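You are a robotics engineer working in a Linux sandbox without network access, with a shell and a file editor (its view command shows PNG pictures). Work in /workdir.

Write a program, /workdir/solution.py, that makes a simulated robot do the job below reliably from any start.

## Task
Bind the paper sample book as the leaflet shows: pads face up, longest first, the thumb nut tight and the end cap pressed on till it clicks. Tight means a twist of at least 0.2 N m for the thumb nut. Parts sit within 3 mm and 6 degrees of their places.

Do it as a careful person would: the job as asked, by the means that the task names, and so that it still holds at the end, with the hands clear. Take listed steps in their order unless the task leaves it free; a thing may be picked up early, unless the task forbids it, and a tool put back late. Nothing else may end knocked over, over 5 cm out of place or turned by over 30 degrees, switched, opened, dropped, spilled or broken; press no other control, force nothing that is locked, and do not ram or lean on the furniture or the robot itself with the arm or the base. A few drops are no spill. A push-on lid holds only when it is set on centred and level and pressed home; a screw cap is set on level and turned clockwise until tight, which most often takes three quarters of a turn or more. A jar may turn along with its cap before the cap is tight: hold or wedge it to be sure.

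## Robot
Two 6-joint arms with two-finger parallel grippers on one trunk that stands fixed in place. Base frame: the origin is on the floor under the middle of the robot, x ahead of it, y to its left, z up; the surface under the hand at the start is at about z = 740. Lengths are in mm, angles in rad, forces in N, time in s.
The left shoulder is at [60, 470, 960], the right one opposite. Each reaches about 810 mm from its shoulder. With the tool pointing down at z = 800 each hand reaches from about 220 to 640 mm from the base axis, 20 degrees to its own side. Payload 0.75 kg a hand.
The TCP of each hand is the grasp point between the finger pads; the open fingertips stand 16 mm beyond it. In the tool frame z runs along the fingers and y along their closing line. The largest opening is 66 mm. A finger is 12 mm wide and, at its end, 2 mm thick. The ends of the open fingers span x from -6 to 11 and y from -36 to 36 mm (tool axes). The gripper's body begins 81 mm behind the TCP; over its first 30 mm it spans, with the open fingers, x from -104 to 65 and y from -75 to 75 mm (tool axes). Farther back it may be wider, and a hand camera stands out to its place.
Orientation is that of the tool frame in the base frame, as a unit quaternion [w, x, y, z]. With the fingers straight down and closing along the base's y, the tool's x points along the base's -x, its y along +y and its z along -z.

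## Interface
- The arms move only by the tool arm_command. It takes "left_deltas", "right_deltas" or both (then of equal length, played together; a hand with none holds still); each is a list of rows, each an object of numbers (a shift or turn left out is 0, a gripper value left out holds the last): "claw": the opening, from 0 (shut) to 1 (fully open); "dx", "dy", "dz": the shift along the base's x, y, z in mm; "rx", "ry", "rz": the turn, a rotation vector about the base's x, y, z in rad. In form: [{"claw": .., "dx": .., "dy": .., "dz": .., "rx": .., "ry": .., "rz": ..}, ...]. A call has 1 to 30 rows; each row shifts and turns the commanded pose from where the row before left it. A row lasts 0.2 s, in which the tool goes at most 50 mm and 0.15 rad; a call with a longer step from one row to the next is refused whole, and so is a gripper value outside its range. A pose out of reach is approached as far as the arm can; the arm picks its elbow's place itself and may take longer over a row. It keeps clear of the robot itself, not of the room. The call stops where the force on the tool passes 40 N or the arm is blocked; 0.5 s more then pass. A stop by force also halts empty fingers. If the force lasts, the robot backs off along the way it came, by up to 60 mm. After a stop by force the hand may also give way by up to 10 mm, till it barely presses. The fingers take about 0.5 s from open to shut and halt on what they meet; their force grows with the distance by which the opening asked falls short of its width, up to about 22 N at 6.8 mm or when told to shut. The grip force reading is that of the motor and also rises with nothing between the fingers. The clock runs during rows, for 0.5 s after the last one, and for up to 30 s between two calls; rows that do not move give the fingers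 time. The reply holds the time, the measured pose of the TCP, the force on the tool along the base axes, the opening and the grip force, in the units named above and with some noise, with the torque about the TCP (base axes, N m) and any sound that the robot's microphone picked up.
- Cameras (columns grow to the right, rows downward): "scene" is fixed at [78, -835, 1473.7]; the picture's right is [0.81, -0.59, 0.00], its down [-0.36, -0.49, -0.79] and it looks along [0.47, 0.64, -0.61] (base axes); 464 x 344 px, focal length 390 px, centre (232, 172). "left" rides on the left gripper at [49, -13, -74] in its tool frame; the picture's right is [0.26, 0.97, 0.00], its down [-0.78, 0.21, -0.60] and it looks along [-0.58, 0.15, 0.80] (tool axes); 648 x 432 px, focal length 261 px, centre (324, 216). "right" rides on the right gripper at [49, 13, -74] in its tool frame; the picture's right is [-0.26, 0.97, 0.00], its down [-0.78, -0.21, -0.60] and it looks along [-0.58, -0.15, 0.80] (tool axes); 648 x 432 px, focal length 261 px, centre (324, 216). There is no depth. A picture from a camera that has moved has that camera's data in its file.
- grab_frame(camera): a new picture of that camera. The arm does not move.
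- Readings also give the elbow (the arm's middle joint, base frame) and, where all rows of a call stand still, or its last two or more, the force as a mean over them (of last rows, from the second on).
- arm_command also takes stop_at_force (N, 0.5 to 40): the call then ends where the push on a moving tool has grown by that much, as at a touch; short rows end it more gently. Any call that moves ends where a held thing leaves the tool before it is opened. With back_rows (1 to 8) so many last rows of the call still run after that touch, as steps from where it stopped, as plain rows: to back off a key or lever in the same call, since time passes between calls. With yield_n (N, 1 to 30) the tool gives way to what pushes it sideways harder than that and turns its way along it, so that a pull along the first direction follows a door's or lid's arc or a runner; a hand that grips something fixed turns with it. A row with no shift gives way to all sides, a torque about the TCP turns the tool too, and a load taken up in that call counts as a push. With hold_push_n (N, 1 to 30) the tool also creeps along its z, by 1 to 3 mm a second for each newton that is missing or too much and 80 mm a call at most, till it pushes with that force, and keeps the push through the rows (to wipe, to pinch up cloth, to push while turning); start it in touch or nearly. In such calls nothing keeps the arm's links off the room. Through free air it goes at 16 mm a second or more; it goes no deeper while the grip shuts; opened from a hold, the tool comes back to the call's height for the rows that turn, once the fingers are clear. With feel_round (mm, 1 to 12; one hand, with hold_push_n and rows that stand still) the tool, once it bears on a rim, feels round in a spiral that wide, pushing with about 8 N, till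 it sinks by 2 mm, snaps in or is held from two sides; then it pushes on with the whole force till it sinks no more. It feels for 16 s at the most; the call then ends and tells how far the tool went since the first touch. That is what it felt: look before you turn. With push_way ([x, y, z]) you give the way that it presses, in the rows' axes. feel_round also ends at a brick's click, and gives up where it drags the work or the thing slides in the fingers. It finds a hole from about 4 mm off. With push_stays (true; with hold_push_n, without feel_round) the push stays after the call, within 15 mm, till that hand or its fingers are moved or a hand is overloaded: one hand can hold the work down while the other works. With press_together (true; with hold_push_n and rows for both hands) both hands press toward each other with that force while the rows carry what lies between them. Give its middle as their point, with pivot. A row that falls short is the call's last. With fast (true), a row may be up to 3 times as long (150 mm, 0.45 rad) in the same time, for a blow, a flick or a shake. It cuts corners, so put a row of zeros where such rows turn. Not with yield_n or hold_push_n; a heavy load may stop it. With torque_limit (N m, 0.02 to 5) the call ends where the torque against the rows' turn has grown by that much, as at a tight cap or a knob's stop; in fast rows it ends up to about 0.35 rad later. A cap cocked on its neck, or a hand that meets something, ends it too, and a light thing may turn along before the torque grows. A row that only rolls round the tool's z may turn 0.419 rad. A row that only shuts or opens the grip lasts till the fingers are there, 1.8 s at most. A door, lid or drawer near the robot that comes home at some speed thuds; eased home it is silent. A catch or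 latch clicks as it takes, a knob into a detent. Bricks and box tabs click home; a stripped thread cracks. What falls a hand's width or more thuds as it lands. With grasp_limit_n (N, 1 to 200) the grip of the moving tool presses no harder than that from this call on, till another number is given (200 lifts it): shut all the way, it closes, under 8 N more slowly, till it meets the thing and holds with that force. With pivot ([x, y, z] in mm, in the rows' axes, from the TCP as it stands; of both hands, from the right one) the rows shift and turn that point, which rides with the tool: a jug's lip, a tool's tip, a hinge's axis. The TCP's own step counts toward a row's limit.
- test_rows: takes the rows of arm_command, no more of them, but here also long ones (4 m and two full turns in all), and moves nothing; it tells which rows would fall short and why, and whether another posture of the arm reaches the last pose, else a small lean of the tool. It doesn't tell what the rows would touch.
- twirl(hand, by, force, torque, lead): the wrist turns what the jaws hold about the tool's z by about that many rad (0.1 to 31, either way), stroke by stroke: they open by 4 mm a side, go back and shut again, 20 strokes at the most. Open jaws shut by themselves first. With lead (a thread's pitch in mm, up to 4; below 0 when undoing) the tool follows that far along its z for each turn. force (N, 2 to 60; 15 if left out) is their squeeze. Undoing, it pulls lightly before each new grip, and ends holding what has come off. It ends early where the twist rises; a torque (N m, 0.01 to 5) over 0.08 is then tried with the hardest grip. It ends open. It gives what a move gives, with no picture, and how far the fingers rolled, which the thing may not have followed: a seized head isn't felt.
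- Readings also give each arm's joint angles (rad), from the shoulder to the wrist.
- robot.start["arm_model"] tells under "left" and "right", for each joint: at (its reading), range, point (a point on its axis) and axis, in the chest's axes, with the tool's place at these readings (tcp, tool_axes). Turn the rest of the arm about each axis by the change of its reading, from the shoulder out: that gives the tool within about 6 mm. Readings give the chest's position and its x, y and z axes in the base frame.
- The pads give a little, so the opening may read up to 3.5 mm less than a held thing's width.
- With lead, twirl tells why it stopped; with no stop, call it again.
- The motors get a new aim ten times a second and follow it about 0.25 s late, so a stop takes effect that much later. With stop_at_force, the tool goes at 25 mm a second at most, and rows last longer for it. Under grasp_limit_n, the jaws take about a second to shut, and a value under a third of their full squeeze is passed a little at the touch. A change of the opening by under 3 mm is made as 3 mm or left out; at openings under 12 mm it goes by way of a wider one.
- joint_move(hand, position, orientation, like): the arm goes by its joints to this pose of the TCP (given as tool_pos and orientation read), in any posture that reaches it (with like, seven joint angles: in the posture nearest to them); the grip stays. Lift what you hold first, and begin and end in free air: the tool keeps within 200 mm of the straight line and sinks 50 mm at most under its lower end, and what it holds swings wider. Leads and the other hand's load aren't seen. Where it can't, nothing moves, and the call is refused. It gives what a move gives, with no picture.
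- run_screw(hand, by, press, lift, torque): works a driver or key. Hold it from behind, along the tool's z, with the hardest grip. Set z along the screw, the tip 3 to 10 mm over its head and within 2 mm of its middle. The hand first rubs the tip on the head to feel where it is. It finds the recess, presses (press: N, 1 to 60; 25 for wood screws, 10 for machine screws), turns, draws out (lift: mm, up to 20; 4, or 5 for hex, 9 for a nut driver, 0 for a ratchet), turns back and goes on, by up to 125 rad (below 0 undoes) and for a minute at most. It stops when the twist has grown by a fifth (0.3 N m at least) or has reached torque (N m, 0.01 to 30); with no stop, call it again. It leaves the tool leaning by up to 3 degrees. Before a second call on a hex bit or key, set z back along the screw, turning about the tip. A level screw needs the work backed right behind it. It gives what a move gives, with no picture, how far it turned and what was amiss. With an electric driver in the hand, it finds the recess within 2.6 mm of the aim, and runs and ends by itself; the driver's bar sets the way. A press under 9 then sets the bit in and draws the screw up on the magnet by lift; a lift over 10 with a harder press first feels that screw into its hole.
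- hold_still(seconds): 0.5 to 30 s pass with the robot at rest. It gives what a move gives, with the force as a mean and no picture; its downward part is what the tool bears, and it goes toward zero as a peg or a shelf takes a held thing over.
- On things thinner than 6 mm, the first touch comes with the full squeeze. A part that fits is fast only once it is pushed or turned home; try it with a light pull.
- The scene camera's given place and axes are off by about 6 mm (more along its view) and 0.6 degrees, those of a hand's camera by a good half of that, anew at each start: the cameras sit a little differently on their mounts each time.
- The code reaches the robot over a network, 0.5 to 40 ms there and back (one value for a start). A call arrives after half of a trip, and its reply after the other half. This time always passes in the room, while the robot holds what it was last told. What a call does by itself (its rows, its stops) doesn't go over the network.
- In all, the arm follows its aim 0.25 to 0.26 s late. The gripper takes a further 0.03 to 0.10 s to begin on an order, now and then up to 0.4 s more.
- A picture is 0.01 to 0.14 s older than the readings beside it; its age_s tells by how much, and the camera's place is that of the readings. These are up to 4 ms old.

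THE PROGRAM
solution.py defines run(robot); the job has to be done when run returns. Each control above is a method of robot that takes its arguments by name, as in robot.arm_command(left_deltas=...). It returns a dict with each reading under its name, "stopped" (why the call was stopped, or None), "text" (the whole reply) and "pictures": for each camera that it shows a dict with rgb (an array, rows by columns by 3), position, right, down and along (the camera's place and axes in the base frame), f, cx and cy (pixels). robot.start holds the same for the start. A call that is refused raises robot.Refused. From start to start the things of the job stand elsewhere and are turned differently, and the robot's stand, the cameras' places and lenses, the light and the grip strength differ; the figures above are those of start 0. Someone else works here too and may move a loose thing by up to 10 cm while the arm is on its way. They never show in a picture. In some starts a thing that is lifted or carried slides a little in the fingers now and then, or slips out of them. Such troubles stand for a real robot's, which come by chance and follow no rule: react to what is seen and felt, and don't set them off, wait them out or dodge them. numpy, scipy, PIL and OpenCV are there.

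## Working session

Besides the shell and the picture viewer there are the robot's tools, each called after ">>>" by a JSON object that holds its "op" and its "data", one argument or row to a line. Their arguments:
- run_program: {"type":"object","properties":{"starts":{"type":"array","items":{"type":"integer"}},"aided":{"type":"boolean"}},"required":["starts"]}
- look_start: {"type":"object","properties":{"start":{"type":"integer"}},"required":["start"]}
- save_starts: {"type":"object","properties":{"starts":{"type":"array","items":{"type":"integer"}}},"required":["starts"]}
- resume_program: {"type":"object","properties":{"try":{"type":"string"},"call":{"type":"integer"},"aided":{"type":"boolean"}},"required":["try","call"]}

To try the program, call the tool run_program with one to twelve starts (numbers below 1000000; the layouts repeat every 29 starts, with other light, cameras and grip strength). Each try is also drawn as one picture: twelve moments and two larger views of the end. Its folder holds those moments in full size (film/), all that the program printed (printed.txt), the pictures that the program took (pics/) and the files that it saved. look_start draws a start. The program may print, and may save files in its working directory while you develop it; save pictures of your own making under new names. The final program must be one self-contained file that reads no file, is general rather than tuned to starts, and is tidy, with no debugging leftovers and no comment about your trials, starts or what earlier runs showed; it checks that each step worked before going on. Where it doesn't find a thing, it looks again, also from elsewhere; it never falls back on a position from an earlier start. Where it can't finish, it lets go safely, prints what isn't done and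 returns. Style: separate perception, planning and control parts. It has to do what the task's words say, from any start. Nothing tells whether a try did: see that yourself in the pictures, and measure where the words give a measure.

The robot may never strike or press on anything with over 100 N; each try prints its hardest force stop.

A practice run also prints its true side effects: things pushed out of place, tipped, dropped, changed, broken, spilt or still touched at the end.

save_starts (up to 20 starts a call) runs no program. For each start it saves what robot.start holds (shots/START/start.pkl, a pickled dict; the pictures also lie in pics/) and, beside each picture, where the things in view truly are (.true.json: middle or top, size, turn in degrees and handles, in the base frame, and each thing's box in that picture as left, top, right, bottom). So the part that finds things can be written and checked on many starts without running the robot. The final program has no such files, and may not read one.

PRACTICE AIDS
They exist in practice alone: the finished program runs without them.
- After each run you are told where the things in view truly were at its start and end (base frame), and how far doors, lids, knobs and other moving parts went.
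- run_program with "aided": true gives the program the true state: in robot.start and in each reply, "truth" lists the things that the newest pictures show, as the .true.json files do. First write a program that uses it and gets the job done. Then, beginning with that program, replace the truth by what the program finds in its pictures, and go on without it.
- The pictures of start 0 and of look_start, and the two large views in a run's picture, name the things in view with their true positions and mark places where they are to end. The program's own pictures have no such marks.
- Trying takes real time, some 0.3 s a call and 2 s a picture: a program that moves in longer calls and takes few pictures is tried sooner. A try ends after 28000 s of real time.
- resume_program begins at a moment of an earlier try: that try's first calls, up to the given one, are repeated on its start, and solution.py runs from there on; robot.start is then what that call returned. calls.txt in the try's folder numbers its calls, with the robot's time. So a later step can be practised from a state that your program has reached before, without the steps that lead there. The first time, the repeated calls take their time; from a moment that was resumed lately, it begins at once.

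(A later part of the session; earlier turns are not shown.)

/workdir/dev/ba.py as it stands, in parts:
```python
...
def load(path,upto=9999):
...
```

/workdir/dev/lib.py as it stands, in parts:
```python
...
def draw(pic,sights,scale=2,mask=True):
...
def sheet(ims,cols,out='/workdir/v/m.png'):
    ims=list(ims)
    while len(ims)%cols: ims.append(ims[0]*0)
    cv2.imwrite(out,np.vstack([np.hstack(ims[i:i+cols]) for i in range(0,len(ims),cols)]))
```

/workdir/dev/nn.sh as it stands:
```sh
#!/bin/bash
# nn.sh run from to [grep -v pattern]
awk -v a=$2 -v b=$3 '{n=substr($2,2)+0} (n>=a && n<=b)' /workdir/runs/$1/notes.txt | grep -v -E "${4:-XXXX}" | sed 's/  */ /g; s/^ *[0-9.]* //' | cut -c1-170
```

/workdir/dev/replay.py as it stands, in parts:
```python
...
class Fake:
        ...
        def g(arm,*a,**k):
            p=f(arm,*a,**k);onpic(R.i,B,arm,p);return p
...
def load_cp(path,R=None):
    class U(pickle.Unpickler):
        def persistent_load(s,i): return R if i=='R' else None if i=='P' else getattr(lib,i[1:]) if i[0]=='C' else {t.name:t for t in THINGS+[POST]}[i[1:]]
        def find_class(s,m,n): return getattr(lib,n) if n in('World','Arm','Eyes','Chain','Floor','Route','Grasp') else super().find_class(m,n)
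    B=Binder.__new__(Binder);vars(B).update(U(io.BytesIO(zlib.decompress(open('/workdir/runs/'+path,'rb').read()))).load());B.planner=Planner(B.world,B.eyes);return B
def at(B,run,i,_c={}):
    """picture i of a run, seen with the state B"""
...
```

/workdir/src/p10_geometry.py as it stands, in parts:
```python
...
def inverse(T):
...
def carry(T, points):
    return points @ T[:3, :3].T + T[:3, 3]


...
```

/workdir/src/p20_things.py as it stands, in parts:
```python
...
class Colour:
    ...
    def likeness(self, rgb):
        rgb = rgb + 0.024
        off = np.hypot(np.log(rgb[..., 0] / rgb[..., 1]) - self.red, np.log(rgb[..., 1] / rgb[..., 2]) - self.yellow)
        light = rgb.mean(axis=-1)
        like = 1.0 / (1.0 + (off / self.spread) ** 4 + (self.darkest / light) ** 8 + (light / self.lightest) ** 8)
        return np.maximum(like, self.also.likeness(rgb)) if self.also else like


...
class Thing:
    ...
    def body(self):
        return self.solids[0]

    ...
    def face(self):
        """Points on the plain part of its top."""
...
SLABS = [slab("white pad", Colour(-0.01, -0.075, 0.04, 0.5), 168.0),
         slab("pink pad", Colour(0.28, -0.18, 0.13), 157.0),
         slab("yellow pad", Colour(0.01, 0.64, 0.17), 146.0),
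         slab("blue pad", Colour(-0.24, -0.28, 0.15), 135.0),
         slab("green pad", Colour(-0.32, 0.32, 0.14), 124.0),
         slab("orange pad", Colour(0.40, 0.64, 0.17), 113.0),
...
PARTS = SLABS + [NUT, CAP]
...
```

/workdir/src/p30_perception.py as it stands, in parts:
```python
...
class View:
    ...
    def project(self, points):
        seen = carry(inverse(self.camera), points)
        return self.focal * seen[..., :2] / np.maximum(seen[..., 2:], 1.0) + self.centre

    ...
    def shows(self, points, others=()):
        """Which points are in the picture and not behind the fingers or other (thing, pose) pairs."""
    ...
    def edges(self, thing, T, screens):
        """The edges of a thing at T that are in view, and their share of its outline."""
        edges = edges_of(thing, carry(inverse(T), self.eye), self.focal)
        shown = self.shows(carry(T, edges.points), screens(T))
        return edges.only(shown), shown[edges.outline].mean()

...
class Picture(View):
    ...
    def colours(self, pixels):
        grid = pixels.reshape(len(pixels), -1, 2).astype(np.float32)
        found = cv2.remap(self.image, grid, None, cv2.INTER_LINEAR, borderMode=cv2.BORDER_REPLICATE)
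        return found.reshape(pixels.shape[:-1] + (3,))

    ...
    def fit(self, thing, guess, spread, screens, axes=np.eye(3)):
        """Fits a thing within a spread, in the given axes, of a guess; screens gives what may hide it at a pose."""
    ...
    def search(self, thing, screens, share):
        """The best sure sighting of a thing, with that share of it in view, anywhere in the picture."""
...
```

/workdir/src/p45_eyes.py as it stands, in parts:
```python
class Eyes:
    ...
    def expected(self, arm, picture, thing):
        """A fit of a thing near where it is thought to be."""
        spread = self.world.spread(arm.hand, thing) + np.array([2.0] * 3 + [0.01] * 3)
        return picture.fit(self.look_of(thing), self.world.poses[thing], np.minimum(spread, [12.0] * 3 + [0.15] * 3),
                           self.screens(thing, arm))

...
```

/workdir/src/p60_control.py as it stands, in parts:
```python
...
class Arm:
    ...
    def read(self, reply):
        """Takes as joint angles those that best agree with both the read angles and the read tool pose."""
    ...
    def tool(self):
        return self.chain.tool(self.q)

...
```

```bash
cd /workdir/dev; ./nn.sh 026_start19 100 137 'observe'; echo; ./nn.sh 026_start10 405 470 'observe'
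```

```text
#100 grip True [-0.11 0.02 -0. 0.02 -0.01 -0.01] tip [ 2.86 -0.03 0.34]
#100 < reached 68.00 True [ 0.4 0.7 68.34 -0.08 0.02 -0. ]
#101 T pink [ 415. -10. 824. -101. 0.] -> [ 414. -10. 767. -101. 0.]
#101 < move R (431.2,44.9,777.3 y79.3 s23.1) [-0.64 -0.03 0.45 -0.07 0.08 0.06] [-9.60 -13.00 5.80]
#101 < thread True
#102 T white [ 413. -14. 757. -101. 0.] -> [ 415. -14. 757. -101. 0.]
#102 T pink [ 414. -10. 767. -101. 0.] -> [ 414. -10. 764. -101. 0.]
#103 < move R (429.4,45.1,890.0 y79.1 s23.0) [ -1.1 -2.13 -11.03 -0.65 0.8 -0.06] [-2.40 -2.30 -8.50]
#103 > check_seat R pink
#106 < on_stand pink [ 0.28 -0.42 9.14 -0.25 0.12 0.11]
#106 < check_seat True
#106 checkpoint yellow
#106 > bind yellow
#106 > approach R yellow route[right c2.6 x11 lean23 turn-0 w48 ] True
#106 > inspect R yellow (401.0,-227.7,767.2 y94.9 s22.9)
#109 < inspect pic
#109 < approach route[right c0.6 x11 lean23 turn-0 w48 ]
#109 > pick R yellow x11 lean23 turn-0 w48
#110 < move R (401.5,-233.2,780.1 y94.9 s22.9) [ 0.97 0.92 2.62 0.02 -0.18 0.02] [-9.70 -5.70 6.10]
#111 < move R (401.3,-230.4,773.6 y94.9 s22.9) [ 1.3 -0.1 1.01 0.09 -0.34 0.04] [-9.60 -5.70 4.60]
#112 < move R (401.0,-227.7,767.2 y94.9 s22.9) [ 0.36 -0.42 -0.76 -0.04 -0. -0.02] [-9.60 -4.70 7.30]
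#113 < set_opening R 0.00 47.00
#114 T yellow [ 399. -276. 756. -86. 0.] -> [ 399. -275. 789. -86. 0.]
#114 < move R (402.2,-227.1,801.8 y94.9 s23.1) [-0.05 0.53 -1.63 0.27 -0.15 0.29] [3.10 2.60 -10.30]
#115 grip True [-0.69 -0.06 0.19 0.02 -0.09 -0.34] tip [2.45 0.08 1.21]
#115 < pick True
#115 > aim R
#116 T yellow [ 399. -275. 789. -86. 0.] -> [ 379. -28. 894. -101. 1.]
#117 T yellow [ 379. -28. 894. -101. 1.] -> [ 379. -28. 879. -101. 0.]
#117 < move R (394.3,19.9,890.5 y79.7 s23.1) [-0.01 0.53 1.26 0.21 -0.24 0.13] [0.30 -1.30 3.70]
#118 grip True [ 0.18 0.05 0.01 0.01 0.05 -0. ] tip [2.28 0.02 1.2 ]
#118 < aim True
#119 T yellow [ 379. -28. 879. -101. 0.] -> [ 414. -4. 859. -101. 0.]
#119 < move R (431.9,46.1,876.5 y79.8 s23.7) [-2.57 -1.09 -5.2 -0.71 0.51 0.28] [-19.50 -22.10 -1.60]
#120 turn [ 0. 0. 0. -5.9 -9.9 4.1] err [-0.6 1.5 -3.5 4.1 8. -1.8] [-0.87 -0.28 -0.05]
#121 turn [ 0. 0. 0. -2.5 -4.4 1.7] err [ 0. -0. -1.4 -0.4 -0.8 0.4] [0.36 0.31 0.57]
#121 < line_up [ -0.88 0.57 104. 0.4 0.22 -0.03]
#122 T yellow [ 416. -3. 860. -101. 0.] -> [ 416. -3. 853. -101. 0.]
#122 turn [ 0. 13.3 0. 0. 0. 0. ] err [-0.1 -4. 3.4 3.4 -8.8 -1.6] [0.53 1.13 2. ]
#123 grip True [0.01 0.01 0.04 0.02 0.01 0.01] tip [2.26 0.01 1.17]
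#123 < reached 95.50 True [-0.91 0.06 97.52 0.19 0.11 -0.33]
#123 > thread R
#124 T yellow [ 416. -3. 853. -101. 0.] -> [ 417. -3. 834. -101. 0.]
#124 < move R (431.3,45.2,845.4 y79.9 s23.1) [ 1.09 0.82 0.96 0.35 -0.05 -0.3 ] [4.50 5.00 5.40]
#125 T yellow [ 417. -3. 834. -101. 0.] -> [ 417. -3. 828. -101. 0.]
#125 < move R (431.3,45.2,836.4 y79.9 s23.1) [ 0.93 0.86 4. 0.66 -0.15 -0.27] [11.50 9.80 13.20]
#126 grip True [-0.06 0.04 0.12 0.01 -0.13 -0.02] tip [ 2.33 -0.02 1.04]
#126 < reached 68.00 False [-0.44 0.53 72.67 0.2 0.6 0.01]
#127 T yellow [ 417. -3. 828. -101. 0.] -> [ 417. -4. 831. -101. 0.]
#127 < move R (431.6,45.6,845.3 y79.6 s23.2) [ 0.47 -0.25 -1.87 0.03 -0.16 -0.16] [-18.50 -22.40 0.10]
#128 T yellow [ 417. -4. 831. -101. 0.] -> [ 417. -3. 829. -101. 0.]
#128 < move R (431.6,45.6,836.3 y79.6 s23.2) [ 0.94 0.38 5.58 0.34 -0.16 -0.2 ] [1.60 -0.30 10.30]
#129 grip True [-0.01 0.02 0.04 0.02 -0.07 -0.01] tip [ 2.34 -0.04 1. ]
#129 < reached 68.00 False [-0.63 0.71 73.79 0.14 0.3 -0.22]
#130 T yellow [ 417. -3. 829. -101. 0.] -> [ 416. -4. 831. -100. 1.]
#130 < move R (432.0,45.5,845.2 y80.8 s23.3) [-1.27 0.1 -1.89 0.1 0.31 -0.03] [-19.20 -19.80 -1.10]
#131 T yellow [ 416. -4. 831. -100. 1.] -> [ 417. -4. 822. -100. 1.]
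#131 < move R (432.0,45.5,836.2 y80.8 s23.3) [-0.1 0.2 -1.75 0. 0.23 0.08] [-7.10 -7.00 2.90]
#132 grip True [-0.04 0.02 -0.03 0.01 0.01 -0.03] tip [ 2.38 -0.06 1.03]
#132 < reached 68.00 True [-0.21 -0.09 66.3 -0.21 -0.03 1.11]
#133 T yellow [ 417. -4. 822. -100. 1.] -> [ 417. -3. 773. -101. 0.]
#133 < move R (431.7,45.5,784.2 y79.7 s23.3) [ 0.32 0.33 0.69 0.26 0.2 -0.2 ] [-4.00 -6.90 7.70]
#133 < thread True
#134 T yellow [ 417. -3. 773. -101. 0.] -> [ 414. -3. 771. -104. 0.]
#135 < move R (433.2,46.7,890.0 y79.5 s23.9) [ -0.86 -1.49 -11.05 -0.55 0.53 -0.19] [-2.10 -1.40 -7.90]
#135 > check_seat R yellow

#407 < on_stand cover [-1.86 -0.11 66.72 0.34 -0.02 0.01]
#410 < on_stand cover [-0.2 -0.72 63.27 0.06 -0.18 -0.52]
#410 < check_seat True
#410 checkpoint clamp
#410 > bind clamp
#411 > approach R clamp route[right c2.4 x6 lean0 turn-0 w26 ] True
#411 > inspect R clamp (569.6,-183.6,756.1 y-112.9 s0.0)
#413 < move R (549.9,-167.3,806.9 y-30.0 s17.2) [ 0.07 0.45 -0.59 -0.08 -0.11 0.22] [-14.10 -10.60 2.30]
#414 < inspect pic
#416 < move R (569.6,-183.5,801.1 y-112.9 s0.0) [-0.28 -0.83 -3.2 -0.05 -0.12 0.09] [-3.50 -1.90 3.90]
#417 < approach route[right c0.4 x6 lean0 turn-0 w26 ]
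#417 > pick R clamp x6 lean0 turn-0 w26
#419 < move R (569.6,-183.5,770.1 y-112.9 s0.0) [-1.42 -0.7 -2.8 -0.25 0.31 -0.12] [-23.90 -14.60 3.60]
#420 < move R (569.6,-183.5,763.1 y-112.9 s0.0) [ 0.38 0.49 -0.4 0. -0.1 -0.11] [-24.60 -13.80 4.50]
#421 < move R (569.6,-183.5,756.1 y-112.9 s0.0) [-0.68 -0.13 -0.32 -0.04 0.18 -0.18] [-19.40 -10.70 6.10]
#422 < set_opening R 0.00 25.30
#423 T clamp [ 572. -175. 743. -113. 0.] -> [ 570. -176. 767. -113. 1.]
#423 < move R (569.9,-183.6,790.5 y-112.7 s0.1) [ -2.57 -1.44 -10.96 -0.41 0.97 -0.09] [-0.90 -1.10 -9.80]
#424 grip True [ 0.12 0.12 -0.16 0.02 0.06 0.04] tip [ 2.97 -0.11 0.22]
#424 < pick True
#424 > aim R
#425 T clamp [ 570. -176. 767. -113. 1.] -> [ 383. -101. 872. 73. 4.]
#426 < move R (385.9,-94.4,891.7 y72.6 s0.2) [ 0.06 1.06 -3.71 -0.22 0.26 0.45] [15.40 17.60 -3.10]
#427 grip True [ 0.25 -0.23 -2.03 0.01 3.42 0.27] tip [2.58 0.11 2.41]
#427 < aim True
#428 T clamp [ 382. -101. 873. 73. 4.] -> [363. -60. 865. 72. 2.]
#428 < move R (366.6,-52.1,880.0 y72.3 s2.8) [-0.06 0.49 0.04 0.3 -0.09 0.17] [-13.00 -18.50 -2.20]
#429 T clamp [363. -60. 865. 72. 2.] -> [363. -60. 867. 73. 2.]
#429 turn [ 0. 0. 0. -1.7 2. 3.3] err [ 0.4 0.1 -6.9 -1.2 7.3 -2.8] [0.27 0.35 1.96]
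#429 < line_up [ -1.91 0.64 110.11 0.38 0.97 0.2 ]
#430 T clamp [363. -60. 867. 73. 2.] -> [363. -61. 857. 73. 1.]
#430 turn [ 0. 28.2 0. 0. 0. 0. ] err [ 0. -6.8 -2.4 0.6 -1.9 -1.3] [0.81 1.37 4.23]
#431 grip True [ 1.05 -0.19 -2.13 -0.23 -1.69 -0.51] tip [1.66 0.29 4.49]
#431 < reached 95.50 True [-0.46 0.3 97.51 -0.31 -1.69 -0.26]
#431 > thread R
#432 T clamp [363. -61. 857. 73. 1.] -> [365. -55. 858. 73. 5.]
#432 < move R (365.8,-53.1,851.0 y72.9 s1.9) [ 3.14 6.11 18.63 1.93 -1.29 -0.12] [7.20 10.60 18.40]
#433 T clamp [365. -55. 858. 73. 5.] -> [369. -48. 858. 72. 36.]
#433 < move R (365.8,-53.1,842.5 y72.9 s1.9) [ 5.88 9.5 18.45 2.63 -1.76 0.09] [4.90 8.90 16.90]
#434 grip True [ 1.83 0.11 1.54 0.02 -26.85 0.09] tip [1.19 0.18 2.71]
#434 < reached 68.50 False [-10.25 3.06 88.64 0.9 -23.85 -0.05]
#435 T clamp [369. -48. 858. 72. 37.] -> [365. -49. 861. 72. 46.]
#435 < move R (363.7,-59.3,846.7 y72.8 s24.9) [ 1.9 8.84 9.91 1.6 -0.87 -0. ] [13.20 20.40 -0.60]
#436 T clamp [365. -49. 861. 72. 46.] -> [368. -44. 856. 71. 64.]
#436 < move R (363.7,-59.3,838.2 y72.8 s24.9) [ 3.24 8.79 10.77 1.73 -0.93 0.24] [3.30 8.50 8.90]
#437 T clamp [368. -44. 856. 71. 64.] -> [368. -44. 855. 71. 67.]
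#437 grip False [0. 0. 0. 0. 0. 0.] tip [1.19 0.18 2.71]
#437 < reached 68.50 False [-9.52 0.9 79.56 0.43 1.85 0.24]
#438 T clamp [368. -44. 855. 71. 67.] -> [367. -44. 851. 103. 90.]
#438 < move R (363.8,-59.1,846.7 y73.9 s25.0) [ 0.08 1.74 -3.61 0.06 0.25 -0.19] [3.50 7.50 -11.90]
#439 T clamp [367. -44. 851. 103. 90.] -> [369. -43. 849. 70. 89.]
#439 < move R (363.7,-59.1,838.2 y73.9 s25.0) [ 2.45 3.04 2.82 0.56 -0.17 -0.23] [-1.20 -1.40 7.60]
#440 grip False [0. 0. 0. 0. 0. 0.] tip [1.19 0.18 2.71]
#440 < reached 68.50 False [ 0. 0. 71.43 -0. 0.59 0.92]
#441 T clamp [369. -43. 849. 70. 89.] -> [370. -41. 852. 80. 90.]
#441 < move R (365.9,-55.8,846.7 y71.6 s24.9) [ 0.76 1.46 -3.01 0.12 0.1 0.38] [-0.70 -1.80 -9.80]
#442 T clamp [370. -41. 852. 80. 90.] -> [371. -40. 849. 61. 89.]
#442 < move R (365.9,-55.8,838.2 y71.6 s24.9) [ 1.6 2.2 2.95 0.29 -0.16 0.41] [1.20 1.60 7.40]
#443 grip False [0. 0. 0. 0. 0. 0.] tip [1.19 0.18 2.71]
#443 < reached 68.50 False [-0. 0. 71.5 0.06 0.33 -0.73]
#444 T clamp [371. -40. 849. 62. 89.] -> [372. -39. 855. 70. 90.]
#444 < move R (368.0,-53.6,846.7 y75.1 s25.0) [ 0.78 0.76 0.22 -0.05 0.06 0.03] [-3.10 -2.90 -8.20]
#445 T clamp [372. -39. 855. 70. 90.] -> [372. -37. 849. 70. 89.]
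#445 < move R (368.0,-53.6,838.2 y75.1 s25.0) [ 1.17 3.02 2.89 0.62 -0.17 0.16] [2.10 2.30 6.80]
#446 grip False [0. 0. 0. 0. 0. 0.] tip [1.19 0.18 2.71]
#446 < reached 68.50 False [ 0. -0. 71.5 -0.02 0.66 2.45]
#447 T clamp [372. -37. 849. 70. 89.] -> [ 372. -37. 851. -110. 90.]
#447 < move R (368.4,-50.2,846.7 y70.5 s24.9) [-0.64 0.28 -3.29 -0.57 0.25 0.07] [2.00 0.60 -8.60]
#448 T clamp [ 372. -37. 851. -110. 90.] -> [374. -34. 849. 53. 89.]
#448 < move R (368.4,-50.2,838.2 y70.5 s24.9) [ 1.5 3.11 2.72 0.5 -0.39 0.04] [3.50 2.80 8.20]
#449 grip False [0. 0. 0. 0. 0. 0.] tip [1.19 0.18 2.71]
#449 < reached 68.50 False [-0. 0. 71.33 0.21 0.61 -2.25]
#449 < thread False
#449 > set_aside R
#450 T clamp [374. -34. 849. 53. 89.] -> [374. -33. 893. 54. 89.]
#450 < move R (369.9,-47.1,890.0 y70.6 s25.6) [ 0.28 0.94 -5.19 -0.28 0.24 0.27] [0.00 -0.50 -10.10]
#450 > put_down R (295.9,-343.0,740.0 y30.0 s0.0)
#451 T clamp [374. -33. 893. 54. 89.] -> [374. -33. 934. 57. 90.]
#452 T clamp [374. -33. 934. 57. 90.] -> [ 296. -343. 800. -55. 90.]
#453 T clamp [ 296. -343. 800. -55. 90.] -> [ 295. -343. 800. 28. 90.]
#454 grip False [0. 0. 0. 0. 0. 0.] tip [1.19 0.18 2.71]
#455 T clamp [ 295. -343. 800. 28. 90.] -> [ 293. -342. 776. 33. 94.]
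#455 < move R (304.5,-337.9,765.7 y-149.7 s25.0) [ 1.85 2.41 1.66 0.17 -0.32 -0.13] [-2.10 -1.80 4.90]
#456 T clamp [ 293. -342. 776. 33. 94.] -> [ 295. -342. 768. 32. 92.]
#456 < move R (304.5,-337.9,756.0 y-149.7 s25.0) [ 2.79 1.38 3.35 0.29 -0.53 -0.08] [1.70 3.10 16.30]
#458 < move R (323.2,-327.7,797.0 y-149.5 s24.3) [ 1.09 0.17 -0.38 0.06 -0.05 0.09] [-0.50 -1.10 -9.30]
#458 > approach R clamp route[right c0.9 x11 lean23 turn-0 w26 ] True
#458 > inspect R clamp (308.1,-336.2,758.7 y-150.1 s22.3)
#468 > sweep [clamp] 0.00
```

```bash
cd /workdir/dev; ./nn.sh 026_start13 745 830 'XXX' | cut -c1-140 | head -120; ./nn.sh 026_start13 55 100 | cut -c1-140 | head -60
```

```text
#746 < move R (656.2,-204.9,798.5 y-153.9 s34.4) [ 0.55 0.37 -0.06 0.04 -0.26 0.04] [-0.30 0.80 4.10]
#747 < observe r thumb sh1.00 sc1.00 sp0.06 mk1.00 (686.5,-190.1,739.9 y74.9 s0.0)
#747 < inspect pic
#747 < approach route[right c9.2 x-6 lean-34 turn-45 w26 (500.0,-216.0,740.0 y150.0 s0.0)]
#747 > pick R thumb x-6 lean-34 turn-45 w26
#749 < move R (672.5,-198.2,772.9 y-150.1 s34.4) [-0.61 -1.74 -2.19 -0.01 -0.23 -0.02] [-22.60 -8.60 5.00]
#750 < move R (675.9,-196.2,767.1 y-150.1 s34.4) [ 0.15 -0.95 -1.12 -0.09 -0.17 -0.21] [-22.60 -10.70 4.90]
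#751 < move R (679.4,-194.3,761.3 y-150.1 s34.4) [-0.6 0.89 0.42 0.24 0.06 0.17] [-23.40 -10.80 5.20]
#752 < set_opening R 0.00 24.20
#753 T thumb [ 692. -184. 747. 65. 0.] -> [ 691. -184. 777. 65. 1.]
#753 < move R (679.2,-193.4,796.4 y-150.3 s34.3) [-1.57 -0.15 -4.46 -0.39 0.43 0.17] [15.10 6.90 -9.00]
#754 grip True [ 0.04 -0.06 0.11 0.04 0.03 -0. ] tip [-1.02 1.01 7.15]
#754 < pick True
#754 > put_down R (500.0,-216.0,740.0 y150.0 s0.0)
#755 T thumb [ 691. -184. 777. 65. 1.] -> [ 689. -183. 821. 66. 1.]
#756 T thumb [ 689. -183. 821. 66. 1.] -> [ 512. -213. 785. 140. 1.]
#757 T thumb [ 512. -213. 785. 140. 1.] -> [ 510. -213. 785. 140. 0.]
#758 grip False [0. 0. 0. 0. 0. 0.] tip [-1.02 1.01 7.15]
#759 T thumb [ 510. -213. 785. 140. 0.] -> [ 508. -213. 757. 140. 1.]
#759 < move R (502.1,-223.8,771.4 y-75.2 s34.3) [ 1.15 -0.38 0.35 -0.03 -0.38 0.46] [-0.90 -1.00 4.40]
#760 T thumb [ 508. -213. 757. 140. 1.] -> [ 506. -213. 747. 140. 1.]
#760 < move R (502.1,-223.8,761.7 y-75.2 s34.3) [-0.53 0.05 -0.21 -0.04 0.14 0.14] [-3.60 -2.60 4.90]
#762 < move R (507.9,-247.8,797.0 y-75.2 s34.3) [ 3.42 1.31 4.4 0.04 -0.68 -0.24] [3.40 2.70 -7.20]
#762 > approach R thumb route[right c0.8 x0 lean0 turn120 w26 ] True
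#762 > inspect R thumb (499.5,-216.0,759.9 y90.1 s0.1)
#766 < move R (499.6,-215.9,804.9 y90.1 s0.1) [ 1.56 0.67 2.64 0.28 -0.29 -0.35] [2.30 3.20 4.70]
#767 < observe r thumb sh1.00 sc0.92 sp0.12 mk1.00 (499.4,-216.4,740.0 y150.2 s0.0)
#767 < inspect pic
#767 < observe r end sh1.00 sc1.00 sp0.02 mk0.94 (514.9,-474.1,739.8 y21.2 s0.0)
#767 < approach route[right c-0.8 x0 lean0 turn120 w26 ]
#767 > pick R thumb x0 lean0 turn120 w26
#769 < move R (499.4,-216.4,773.8 y90.2 s0.0) [ 2.39 1.95 2.45 0.06 -0.19 -0.31] [3.20 1.50 5.00]
#770 < move R (499.4,-216.4,766.8 y90.2 s0.0) [ 0.38 1.93 1.32 0.35 -0.14 0.14] [3.60 2.80 4.60]
#771 < move R (499.4,-216.4,759.8 y90.2 s0.0) [ 0.29 0.47 -0.84 0.28 -0.18 -0.25] [2.30 1.50 4.10]
#772 < set_opening R 0.00 24.60
#773 T thumb [ 507. -214. 747. 140. 0.] -> [ 508. -213. 782. 140. 0.]
#773 < move R (499.7,-217.0,793.5 y90.1 s0.2) [ 1.52 1. 0.77 -0.03 -0.03 0.11] [-1.20 -1.40 -8.50]
#774 grip True [-0.06 0.27 0.14 -0.05 -0.01 0. ] tip [ 0.98 -1.85 2.82]
#774 < pick True
#774 > aim R
#775 T thumb [ 508. -213. 782. 140. 0.] -> [ 509. -212. 830. 151. 22.]
#775 > recover R
#776 ! arm_command heard: thud
#776 T thumb [ 509. -212. 830. 151. 22.] -> [ 504. -261. 752. 73. 90.]
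#776 > inspect R thumb
#778 < move R (501.7,-219.8,817.6 y90.0 s0.0) [ 1.21 0.67 3.2 0.28 -0.68 -0.06] [0.70 0.50 5.60]
#784 < move R (523.1,-227.5,923.1 y150.0 s17.2) [-0.28 0.32 0.52 -0.04 0.02 -0. ] [-22.70 -9.40 -3.50]
#785 < recover False
#785 > sweep [thumb] 0.00
#792 < observe l stand sh0.57 sc0.90 sp0.05 mk0.87 (438.8,-69.0,753.7 y-9.4 s0.0)
#808 < observe r thumb sh1.00 sc0.74 sp0.14 mk1.00 (497.4,-265.8,740.0 y59.3 s0.1)
#808 < observe r end sh1.00 sc1.00 sp0.01 mk0.97 (514.9,-474.1,739.8 y22.0 s0.0)
#808 > approach R thumb route[right c0.7 x0 lean0 turn-150 w26 ] True
#808 > inspect R thumb (497.9,-265.9,759.8 y89.3 s0.1)
#810 < move R (497.9,-265.9,804.8 y89.3 s0.1) [ 0.5 0.4 1.62 0.19 -0.26 -0.17] [2.10 0.80 6.20]
#816 < move R (519.2,-278.2,923.1 y150.0 s17.2) [-0.28 0.04 1.52 -0.03 -0.2 -0.12] [-11.80 -4.80 -0.20]
#817 > sweep [thumb] 0.00
#824 < observe l stand sh0.58 sc0.91 sp0.05 mk0.80 (438.7,-69.1,753.7 y-9.4 s0.0)
#56 < move L (454.5,78.9,928.9 y-150.0 s0.0) [-0.07 0.12 -4.79 0.37 0.15 -0.13] [-19.20 19.50 -5.30]
#57 < observe l white sh1.00 sc0.96 sp0.03 mk1.00 (479.7,158.8,752.0 y-91.2 s0.0)
#57 < inspect pic
#57 < observe l purple sh1.00 sc0.94 sp0.01 mk1.00 (553.7,298.3,752.0 y-92.0 s0.0)
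#57 < observe l red sh1.00 sc0.85 sp0.01 mk1.00 (723.1,274.9,752.0 y-91.0 s0.0)
#57 < observe l cover sh1.00 sc0.91 sp0.33 mk0.65 (637.5,276.1,752.0 y-91.1 s0.0)
#57 < observe l green sh0.72 sc1.00 sp0.01 mk1.00 (394.5,142.8,752.0 y-91.4 s0.0)
#57 < observe l blue sh0.82 sc0.92 sp0.02 mk1.00 (569.4,134.5,752.0 y-96.3 s0.0)
#60 < observe l white sh0.77 sc0.57 sp0.01 mk1.00 (479.5,158.1,752.0 y-91.3 s0.0)
#60 < approach route[left c10.4 x62 lean23 turn180 w48 (308.0,-26.0,740.0 y-90.0 s0.0)]
#60 > pick L white x62 lean23 turn180 w48
#61 < move L (478.2,101.2,780.0 y-91.3 s22.9) [-1.26 1.9 -5.1 0.26 0.24 -0.06] [-12.20 9.30 6.50]
#62 < move L (478.1,98.5,773.6 y-91.3 s22.9) [-1.42 -2.33 0.72 -0.04 0.06 0.23] [-14.60 10.30 4.40]
#63 < move L (478.1,98.5,773.6 y-91.3 s22.9) [ 0.17 0.89 0.45 0.05 0.08 -0.14] [-12.00 7.90 3.60]
#64 < move L (478.1,95.7,767.1 y-91.3 s22.9) [ 0.93 0.01 0.63 0.03 -0.19 -0.19] [-13.10 9.50 4.90]
#65 T white [482. 90. 755. -91. 0.] -> [484. 90. 756. -91. 0.]
#65 < set_opening L 0.00 46.80
#66 T white [484. 90. 756. -91. 0.] -> [484. 90. 784. -91. 0.]
#66 < move L (480.0,94.8,802.6 y-91.4 s23.1) [-0.5 0.7 -6.49 0.43 0.17 -0.22] [2.30 -2.20 -9.10]
#67 grip False [0. 0. 0. 0. 0. 0.] tip [71.68 0.12 2.31]
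#68 T white [484. 90. 784. -91. 0.] -> [484. 90. 756. -91. 0.]
#68 < move L (478.1,95.7,767.1 y-91.3 s22.9) [ 1.68 -0.22 0.52 -0.16 -0.31 -0.01] [-0.50 -0.20 5.20]
#70 < move L (478.5,113.3,808.6 y-91.3 s22.9) [ 1.31 -0.56 -3.28 0.1 0.11 -0.07] [15.00 -10.80 -7.50]
#70 < pick False
#70 > approach L white route[left c14.9 x60 lean34 turn180 w48 (308.0,-50.0,740.0 y-90.0 s0.0)] True
#70 > inspect L white (478.1,98.4,766.1 y-91.3 s34.4)
#76 < observe l white sh0.97 sc0.58 sp0.02 mk1.00 (480.3,157.9,752.3 y-91.3 s0.0)
#76 < inspect pic
#76 < observe l purple sh0.69 sc0.83 sp0.00 mk1.00 (553.3,298.2,752.0 y-92.0 s0.0)
#76 < observe l green sh0.89 sc0.85 sp0.01 mk1.00 (394.1,142.7,752.0 y-91.4 s0.0)
#76 < observe l blue sh0.61 sc1.00 sp0.01 mk1.00 (568.9,134.5,752.0 y-96.3 s0.0)
#78 < move L (480.1,123.6,803.5 y-91.4 s34.4) [ 2.2 -0.38 0.54 -0.1 -0.28 -0.04] [-0.30 1.00 5.40]
#79 < approach route[left c12.9 x60 lean34 turn180 w48 (308.0,-50.0,740.0 y-90.0 s0.0)]
#79 > pick L white x60 lean34 turn180 w48
#80 < move L (479.7,106.1,777.9 y-91.4 s34.4) [ 1.29 0.74 1.62 0.1 -0.33 -0.22] [-12.40 8.70 5.30]
#81 < move L (479.6,102.2,772.2 y-91.4 s34.4) [ 0.31 0.94 -0.91 0.06 -0.18 0.11] [-12.10 6.70 5.40]
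#82 < move L (479.5,98.2,766.4 y-91.4 s34.4) [ 0.24 0.01 -0.06 0. -0.18 0.06] [-8.50 5.90 5.30]
#83 < set_opening L 0.00 46.80
#84 T white [484. 90. 756. -91. 0.] -> [483. 89. 784. -91. 1.]
#84 < move L (479.9,97.3,801.5 y-91.3 s34.7) [-0.83 -0.24 -6.24 0.34 0.66 -0.38] [-1.60 0.70 -9.30]
#85 grip False [0. 0. 0. 0. 0. 0.] tip [71.49 0.18 2.86]
#86 T white [483. 89. 784. -91. 1.] -> [484. 89. 756. -91. 0.]
#86 < move L (479.5,98.2,766.4 y-91.4 s34.4) [ 0.81 -1.39 0.01 -0.46 0.19 0.15] [-2.40 1.30 6.50]
#88 < move L (480.1,123.6,803.5 y-91.4 s34.4) [ 0.9 -0.83 -1.65 -0.14 0.13 0.13] [14.50 -8.90 -8.00]
#88 < pick False
#88 > approach L white route[left c17.0 x65 lean11 turn180 w48 (308.0,-26.0,740.0 y-90.0 s0.0)] True
#88 > inspect L white (479.4,92.9,767.8 y-91.4 s11.5)
#91 < observe l white sh0.77 sc0.58 sp0.02 mk1.00 (481.1,156.8,752.2 y-91.3 s0.0)
#91 < inspect pic
#91 < approach route[left c15.0 x65 lean11 turn180 w48 (308.0,-26.0,740.0 y-90.0 s0.0)]
#91 > pick L white x65 lean11 turn180 w48
#92 < move L (479.7,94.6,781.4 y-91.3 s11.5) [-1.29 -0.88 -0.35 0.21 0.11 0.03] [-15.40 12.90 3.60]
#93 < move L (479.7,93.2,774.5 y-91.3 s11.5) [ 1.89 -3.09 3.78 -0.72 -0.55 -0.03] [-0.10 -0.40 4.20]
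#94 < move L (479.7,93.2,774.5 y-91.3 s11.5) [-0.76 0.71 -1.51 0.21 0.04 0.24] [1.90 -2.50 3.20]
#95 < move L (479.6,91.8,767.7 y-91.3 s11.5) [-0.91 1.72 -2.35 0.34 0.3 -0.08] [-14.70 12.40 4.60]
#96 T white [484. 89. 755. -91. 0.] -> [484. 87. 756. -91. 0.]
#96 < set_opening L 0.00 46.80
#97 T white [484. 87. 756. -91. 0.] -> [484. 89. 784. -91. 1.]
#97 < move L (479.9,91.7,800.4 y-91.3 s11.7) [-0.36 2.04 -6.35 0.41 0.56 -0.2 ] [-0.40 -0.50 -8.30]
#98 grip False [0. 0. 0. 0. 0. 0.] tip [70.69 -0.06 -1.45]
```

```bash
cd /workdir/dev; cat > g1.py <<'E'
from replay import *
ims=[]
def show(run,cp,i,th,grip=None):
    B=load_cp(f'{run}/cp_{cp}.pkl');arm,p=at(B,run,i)
    if grip is not None:
        arm.held=th;arm.grip=grip(B);t=arm.tool();g=p.fit(th,t@arm.grip,[2.5,.8,2.5,.015,.06,.015],lambda T:[],t[:3,:3])
    else: g=B.eyes.expected(arm,p,th)
    if g:
        f=carry(g.pose,th.face());f=f[p.shows(f)];c=p.colours(p.project(f))+.024
        print(run,i,np.array([g.share,g.score,g.matched[g.edges.outline].mean(),g.spill,g.marks]),np.percentile(np.c_[np.log(c[:,0]/c[:,1]),np.log(c[:,1]/c[:,2]),c.mean(1)],[10,50,90],axis=0).T.ravel(),B.eyes.whites[arm.hand][-1],np.median(B.eyes.whites[arm.hand],0))
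    ims.append(draw(p,[g],1,False))
W=SLABS[0]
if __name__=='__main__':
  gr=lambda B:inverse([g for g in B.planner.grasps[W] if abs(g.tool[0,3]-62)<1.5 and g.tool[1,1]<0][0].tool)
  show('026_start13','white',57,W);show('026_start13','white',60,W);show('026_start13','white',67,W,gr);show('026_start13','white',76,W)
  sheet(ims,2)
E
python3 g1.py
```

```text
Traceback (most recent call last):
  File "/workdir/dev/g1.py", line 15, in <module>
    show('026_start13','white',57,W);show('026_start13','white',60,W);show('026_start13','white',67,W,gr);show('026_start13','white',76,W)
    ~~~~^^^^^^^^^^^^^^^^^^^^^^^^^^^^
  File "/workdir/dev/g1.py", line 4, in show
    B=load_cp(f'{run}/cp_{cp}.pkl');arm,p=at(B,run,i)
                                          ~~^^^^^^^^^
  File "/workdir/dev/replay.py", line 47, in at
    B.eyes.robot=R();return arm,B.eyes.picture(arm)
                                ~~~~~~~~~~~~~~^^^^^
  File "/workdir/src/p45_eyes.py", line 46, in picture
    arm.come_to_rest()
    ~~~~~~~~~~~~~~~~^^
  File "/workdir/src/p60_control.py", line 95, in come_to_rest
    self.take(self.robot.hold_still(seconds=0.5))
              ^^^^^^^^^^^^^^^^^^^^^
AttributeError: 'NoneType' object has no attribute 'hold_still'
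```

View /workdir/v/m.png

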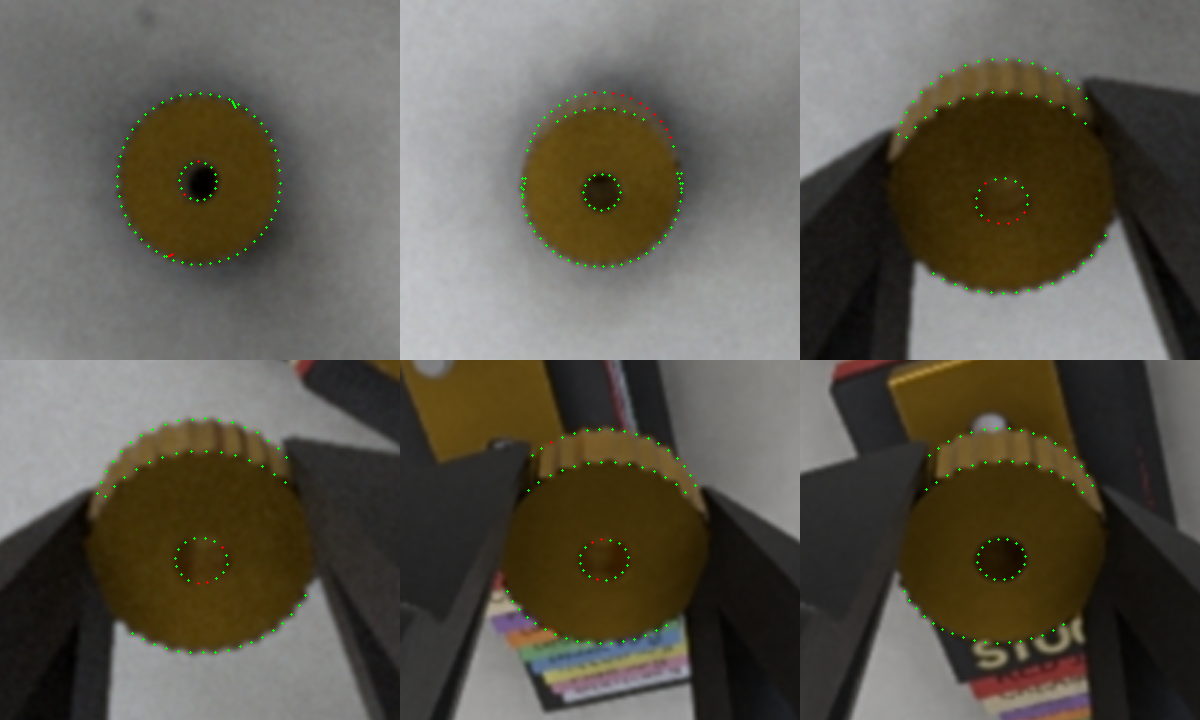

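```bash
cd /workdir/dev; sed -i 's/    B.eyes.robot=R();return/    arm.swaying=False;B.eyes.robot=R();return/' replay.py; python3 g1.py
```

```text
026_start13 57 [1.   0.96 1.   0.03 1.  ] [-0.02 -0.02 -0.01 -0.05 -0.05 -0.04  1.11  1.14  1.17] [174.19 161.3  146.54] [185.25 171.96 157.69]
026_start13 60 [0.77 0.57 0.99 0.01 1.  ] [-0.02 -0.01 -0.   -0.04 -0.03 -0.03  0.9   1.01  1.06] [185.25 171.96 157.69] [185.25 171.96 157.69]
026_start13 67 [0.67 0.38 0.86 0.02 0.91] [-0.01 -0.01  0.   -0.04 -0.03 -0.01  0.63  0.77  0.92] [185.25 171.96 157.69] [185.25 171.96 157.69]
026_start13 76 [0.97 0.57 1.   0.02 1.  ] [-0.02 -0.02 -0.01 -0.04 -0.03 -0.03  1.06  1.1   1.14] [186.9  172.88 159.09] [185.25 171.96 157.69]
```

View /workdir/v/m.png

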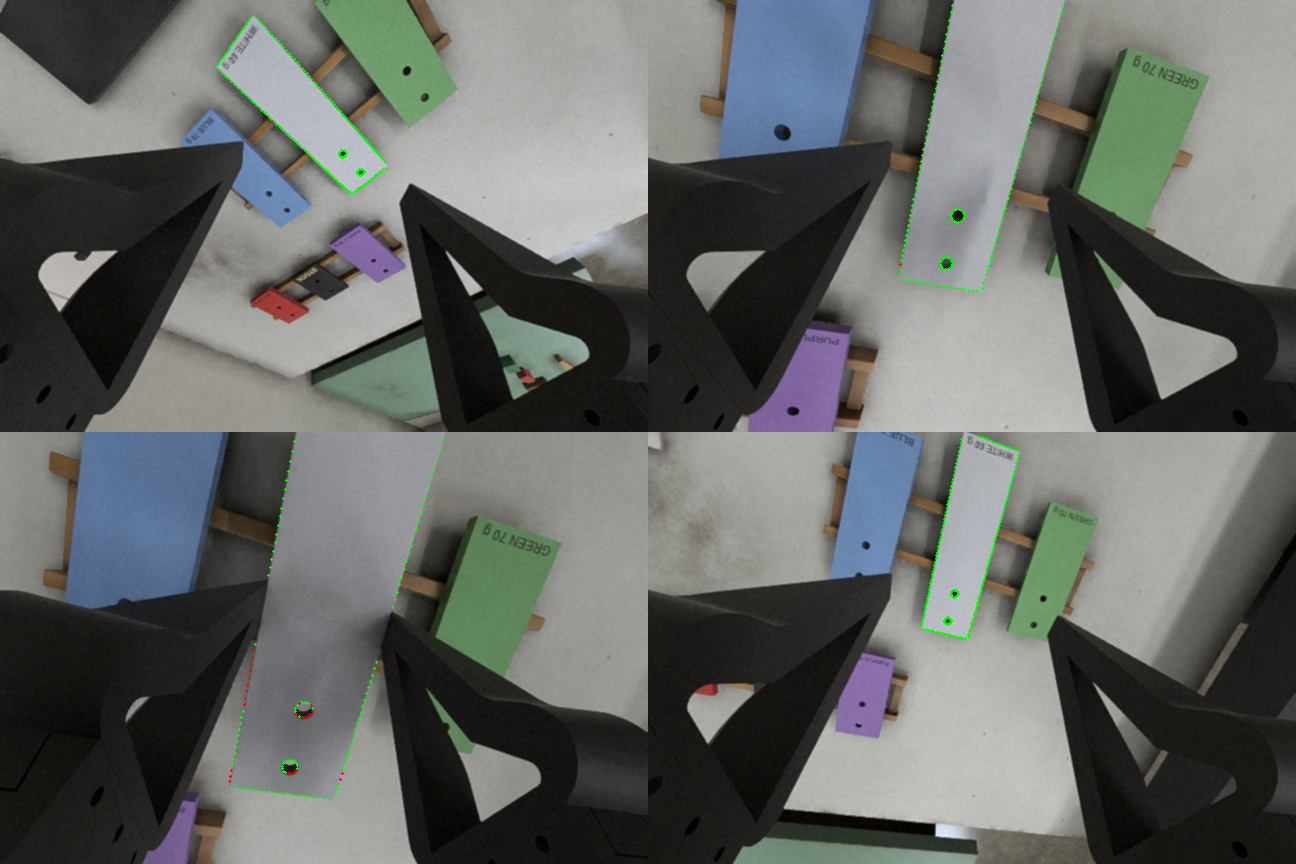

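```bash
cd /workdir/dev; cat > c2.py <<'E'
from replay import *
import re,collections
st=collections.defaultdict(list)
for d in sorted(glob.glob('/workdir/runs/026*')):
    run=d.split('/')[-1];L=pickle.load(open(d+'/log.pkl','rb'));N=open(d+'/notes.txt').read()
    row=[]
    for th in PARTS:
        n=th.name.split()[0]
        m=re.search(r'#(\d+) +checkpoint '+n,N)
        if not m: continue
        ids=[int(i) for i in re.findall(r'#(\d+) +< observe . '+n,N) if int(i)>int(m.group(1))][:2]
        for i in ids:
            B=load_cp(f'{run}/cp_{n}.pkl');arm,p=at(B,run,i,{run:L})
            if th not in B.world.poses: continue
            g=B.eyes.expected(arm,p,th)
            if g and g.matched.mean()>.6:
                f=carry(g.pose,th.face());f=f[p.shows(f)];c=p.colours(p.project(f))
                v=np.median(np.c_[np.log((c[:,0]+.024)/(c[:,1]+.024)),np.log((c[:,1]+.024)/(c[:,2]+.024)),c.mean(1)],0);st[n].append(np.r_[v,th.body.colour.likeness(c).mean(),g.score])
                if n in('white','cream'): row.append(v[:2])
    print(run,np.array(row).ravel().round(3).tolist(),flush=True)
for n,v in st.items(): print(n,np.percentile(v,[0,50,100],axis=0).T.ravel())
E
python3 c2.py
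```

```text
026_start10 [-0.017999999225139618, -0.05299999937415123, -0.017999999225139618, -0.05299999937415123, 0.050999999046325684, 0.16500000655651093]
026_start13 [-0.01600000075995922, -0.04699999839067459, -0.009999999776482582, -0.032999999821186066, 0.03700000047683716, 0.164000004529953, 0.03700000047683716, 0.16899999976158142]
026_start14 [-0.014999999664723873, -0.04800000041723251, -0.014000000432133675, -0.04800000041723251, 0.04699999839067459, 0.14100000262260437]
026_start15 [-0.01899999938905239, -0.05400000140070915, 0.04600000008940697, 0.13699999451637268, 0.04800000041723251, 0.14000000059604645]
026_start16 [-0.023000000044703484, -0.07100000232458115, 0.04800000041723251, 0.13899999856948853, 0.050999999046325684, 0.15000000596046448]
026_start19 [-0.017999999225139618, -0.05999999865889549, -0.017000000923871994, -0.05900000035762787, 0.039000000804662704, 0.16599999368190765]
026_start20 [-0.014999999664723873, -0.06300000101327896, 0.057999998331069946, 0.16200000047683716, 0.054999999701976776, 0.15199999511241913]
026_start21 [-0.017999999225139618, -0.05299999937415123, -0.017999999225139618, -0.052000001072883606, 0.04399999976158142, 0.16099999845027924]
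026_start22 [-0.017000000923871994, -0.06499999761581421, 0.057999998331069946, 0.18000000715255737]
026_start27 [0.05299999937415123, 0.15000000596046448]
026_start3 [-0.01899999938905239, -0.06499999761581421, -0.017000000923871994, -0.06199999898672104, 0.032999999821186066, 0.18299999833106995]
026_start8 [-0.014000000432133675, -0.05700000002980232, 0.05900000035762787, 0.1770000010728836, 0.05700000002980232, 0.16300000250339508]
white [-0.02 -0.02 -0.01 -0.07 -0.05 -0.03  0.9   0.98  1.19  0.45  0.88  0.98  0.57  0.97  1.  ]
pink [ 0.26  0.28  0.3  -0.19 -0.18 -0.17  0.65  0.84  0.95  1.    1.    1.    0.83  0.99  1.  ]
yellow [-0.01  0.01  0.02  0.61  0.66  0.69  0.7   0.89  0.99  0.98  1.    1.    0.82  1.    1.  ]
blue [-0.27 -0.23 -0.22 -0.31 -0.28 -0.26  0.69  0.77  0.96  1.    1.    1.    0.75  1.    1.  ]
green [-0.36 -0.33 -0.3   0.3   0.33  0.36  0.59  0.69  0.79  0.98  1.    1.    0.95  1.    1.  ]
orange [0.38 0.4  0.43 0.62 0.63 0.66 0.49 0.71 0.83 0.98 1.   1.   1.   1.   1.  ]
purple [ 0.2   0.21  0.23 -0.48 -0.44 -0.41  0.68  0.74  0.88  0.98  1.    1.    0.76  1.    1.  ]
cream [0.03 0.05 0.06 0.14 0.16 0.18 0.77 0.92 1.1  0.81 0.96 1.   1.   1.   1.  ]
red [0.87 0.9  0.99 0.03 0.05 0.09 0.41 0.52 0.59 0.96 1.   1.   0.85 1.   1.  ]
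cover [-0.02 -0.    0.01 -0.06 -0.04 -0.03  0.25  0.31  0.39  0.83  0.96  0.99  0.63  1.    1.  ]
clamp [0.22 0.25 0.27 0.94 1.06 1.23 0.32 0.44 0.77 0.82 0.97 1.   0.49 0.99 1.  ]
thumb [0.23 0.27 0.28 0.87 1.06 1.31 0.3  0.46 0.58 0.66 0.99 1.   0.74 0.98 1.  ]
end [-0.08 -0.01  0.01 -0.06 -0.03  0.01  0.17  0.22  0.27  0.9   0.99  1.    0.88  1.    1.  ]
```

```bash
cd /workdir/dev; cat > g2.py <<'E'
from replay import *
ims=[]
def crop(run,cp,i,pt,k=3):
    B=load_cp(f'{run}/cp_{cp}.pkl');arm,p=at(B,run,i)
    u=p.project(np.array(pt,float)).round().astype(int);im=draw(p,[],k,False);im=np.pad(im,((200,200),(200,200),(0,0)));ims.append(im[k*u[1]+50:,k*u[0]+50:][:300,:300])
for run,cp,a,b,pt in[('026_start13','thumb',776,820,(497,-265,752)),('026_start10','clamp',458,470,(296,-342,768))]:
    L=pickle.load(open(f'/workdir/runs/{run}/log.pkl','rb'))
    for i in range(a,b):
        if L[i][0]=='grab_frame' and not 786<i<806: crop(run,cp,i,pt);print(i)
ims=[i for i in ims if i.shape==(300,300,3)]
sheet(ims,4)
E
python3 g2.py | xargs; grep -c recover ../runs/0*/notes.txt | grep -v :0; grep -h -A3 '> recover' ../runs/02[1-6]*/notes.txt | grep ' T ' | cut -c1-150
```

```text
779 782 785 808 811 814 817 462 465 468
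../runs/023_start0/notes.txt:2
../runs/025_start0/notes.txt:2
../runs/026_start13/notes.txt:2
../runs/026_start8/notes.txt:2
 943.8 #776    T thumb [ 509. -212.  830.  151.   22.] -> [ 504. -261.  752.   73.   90.]
```

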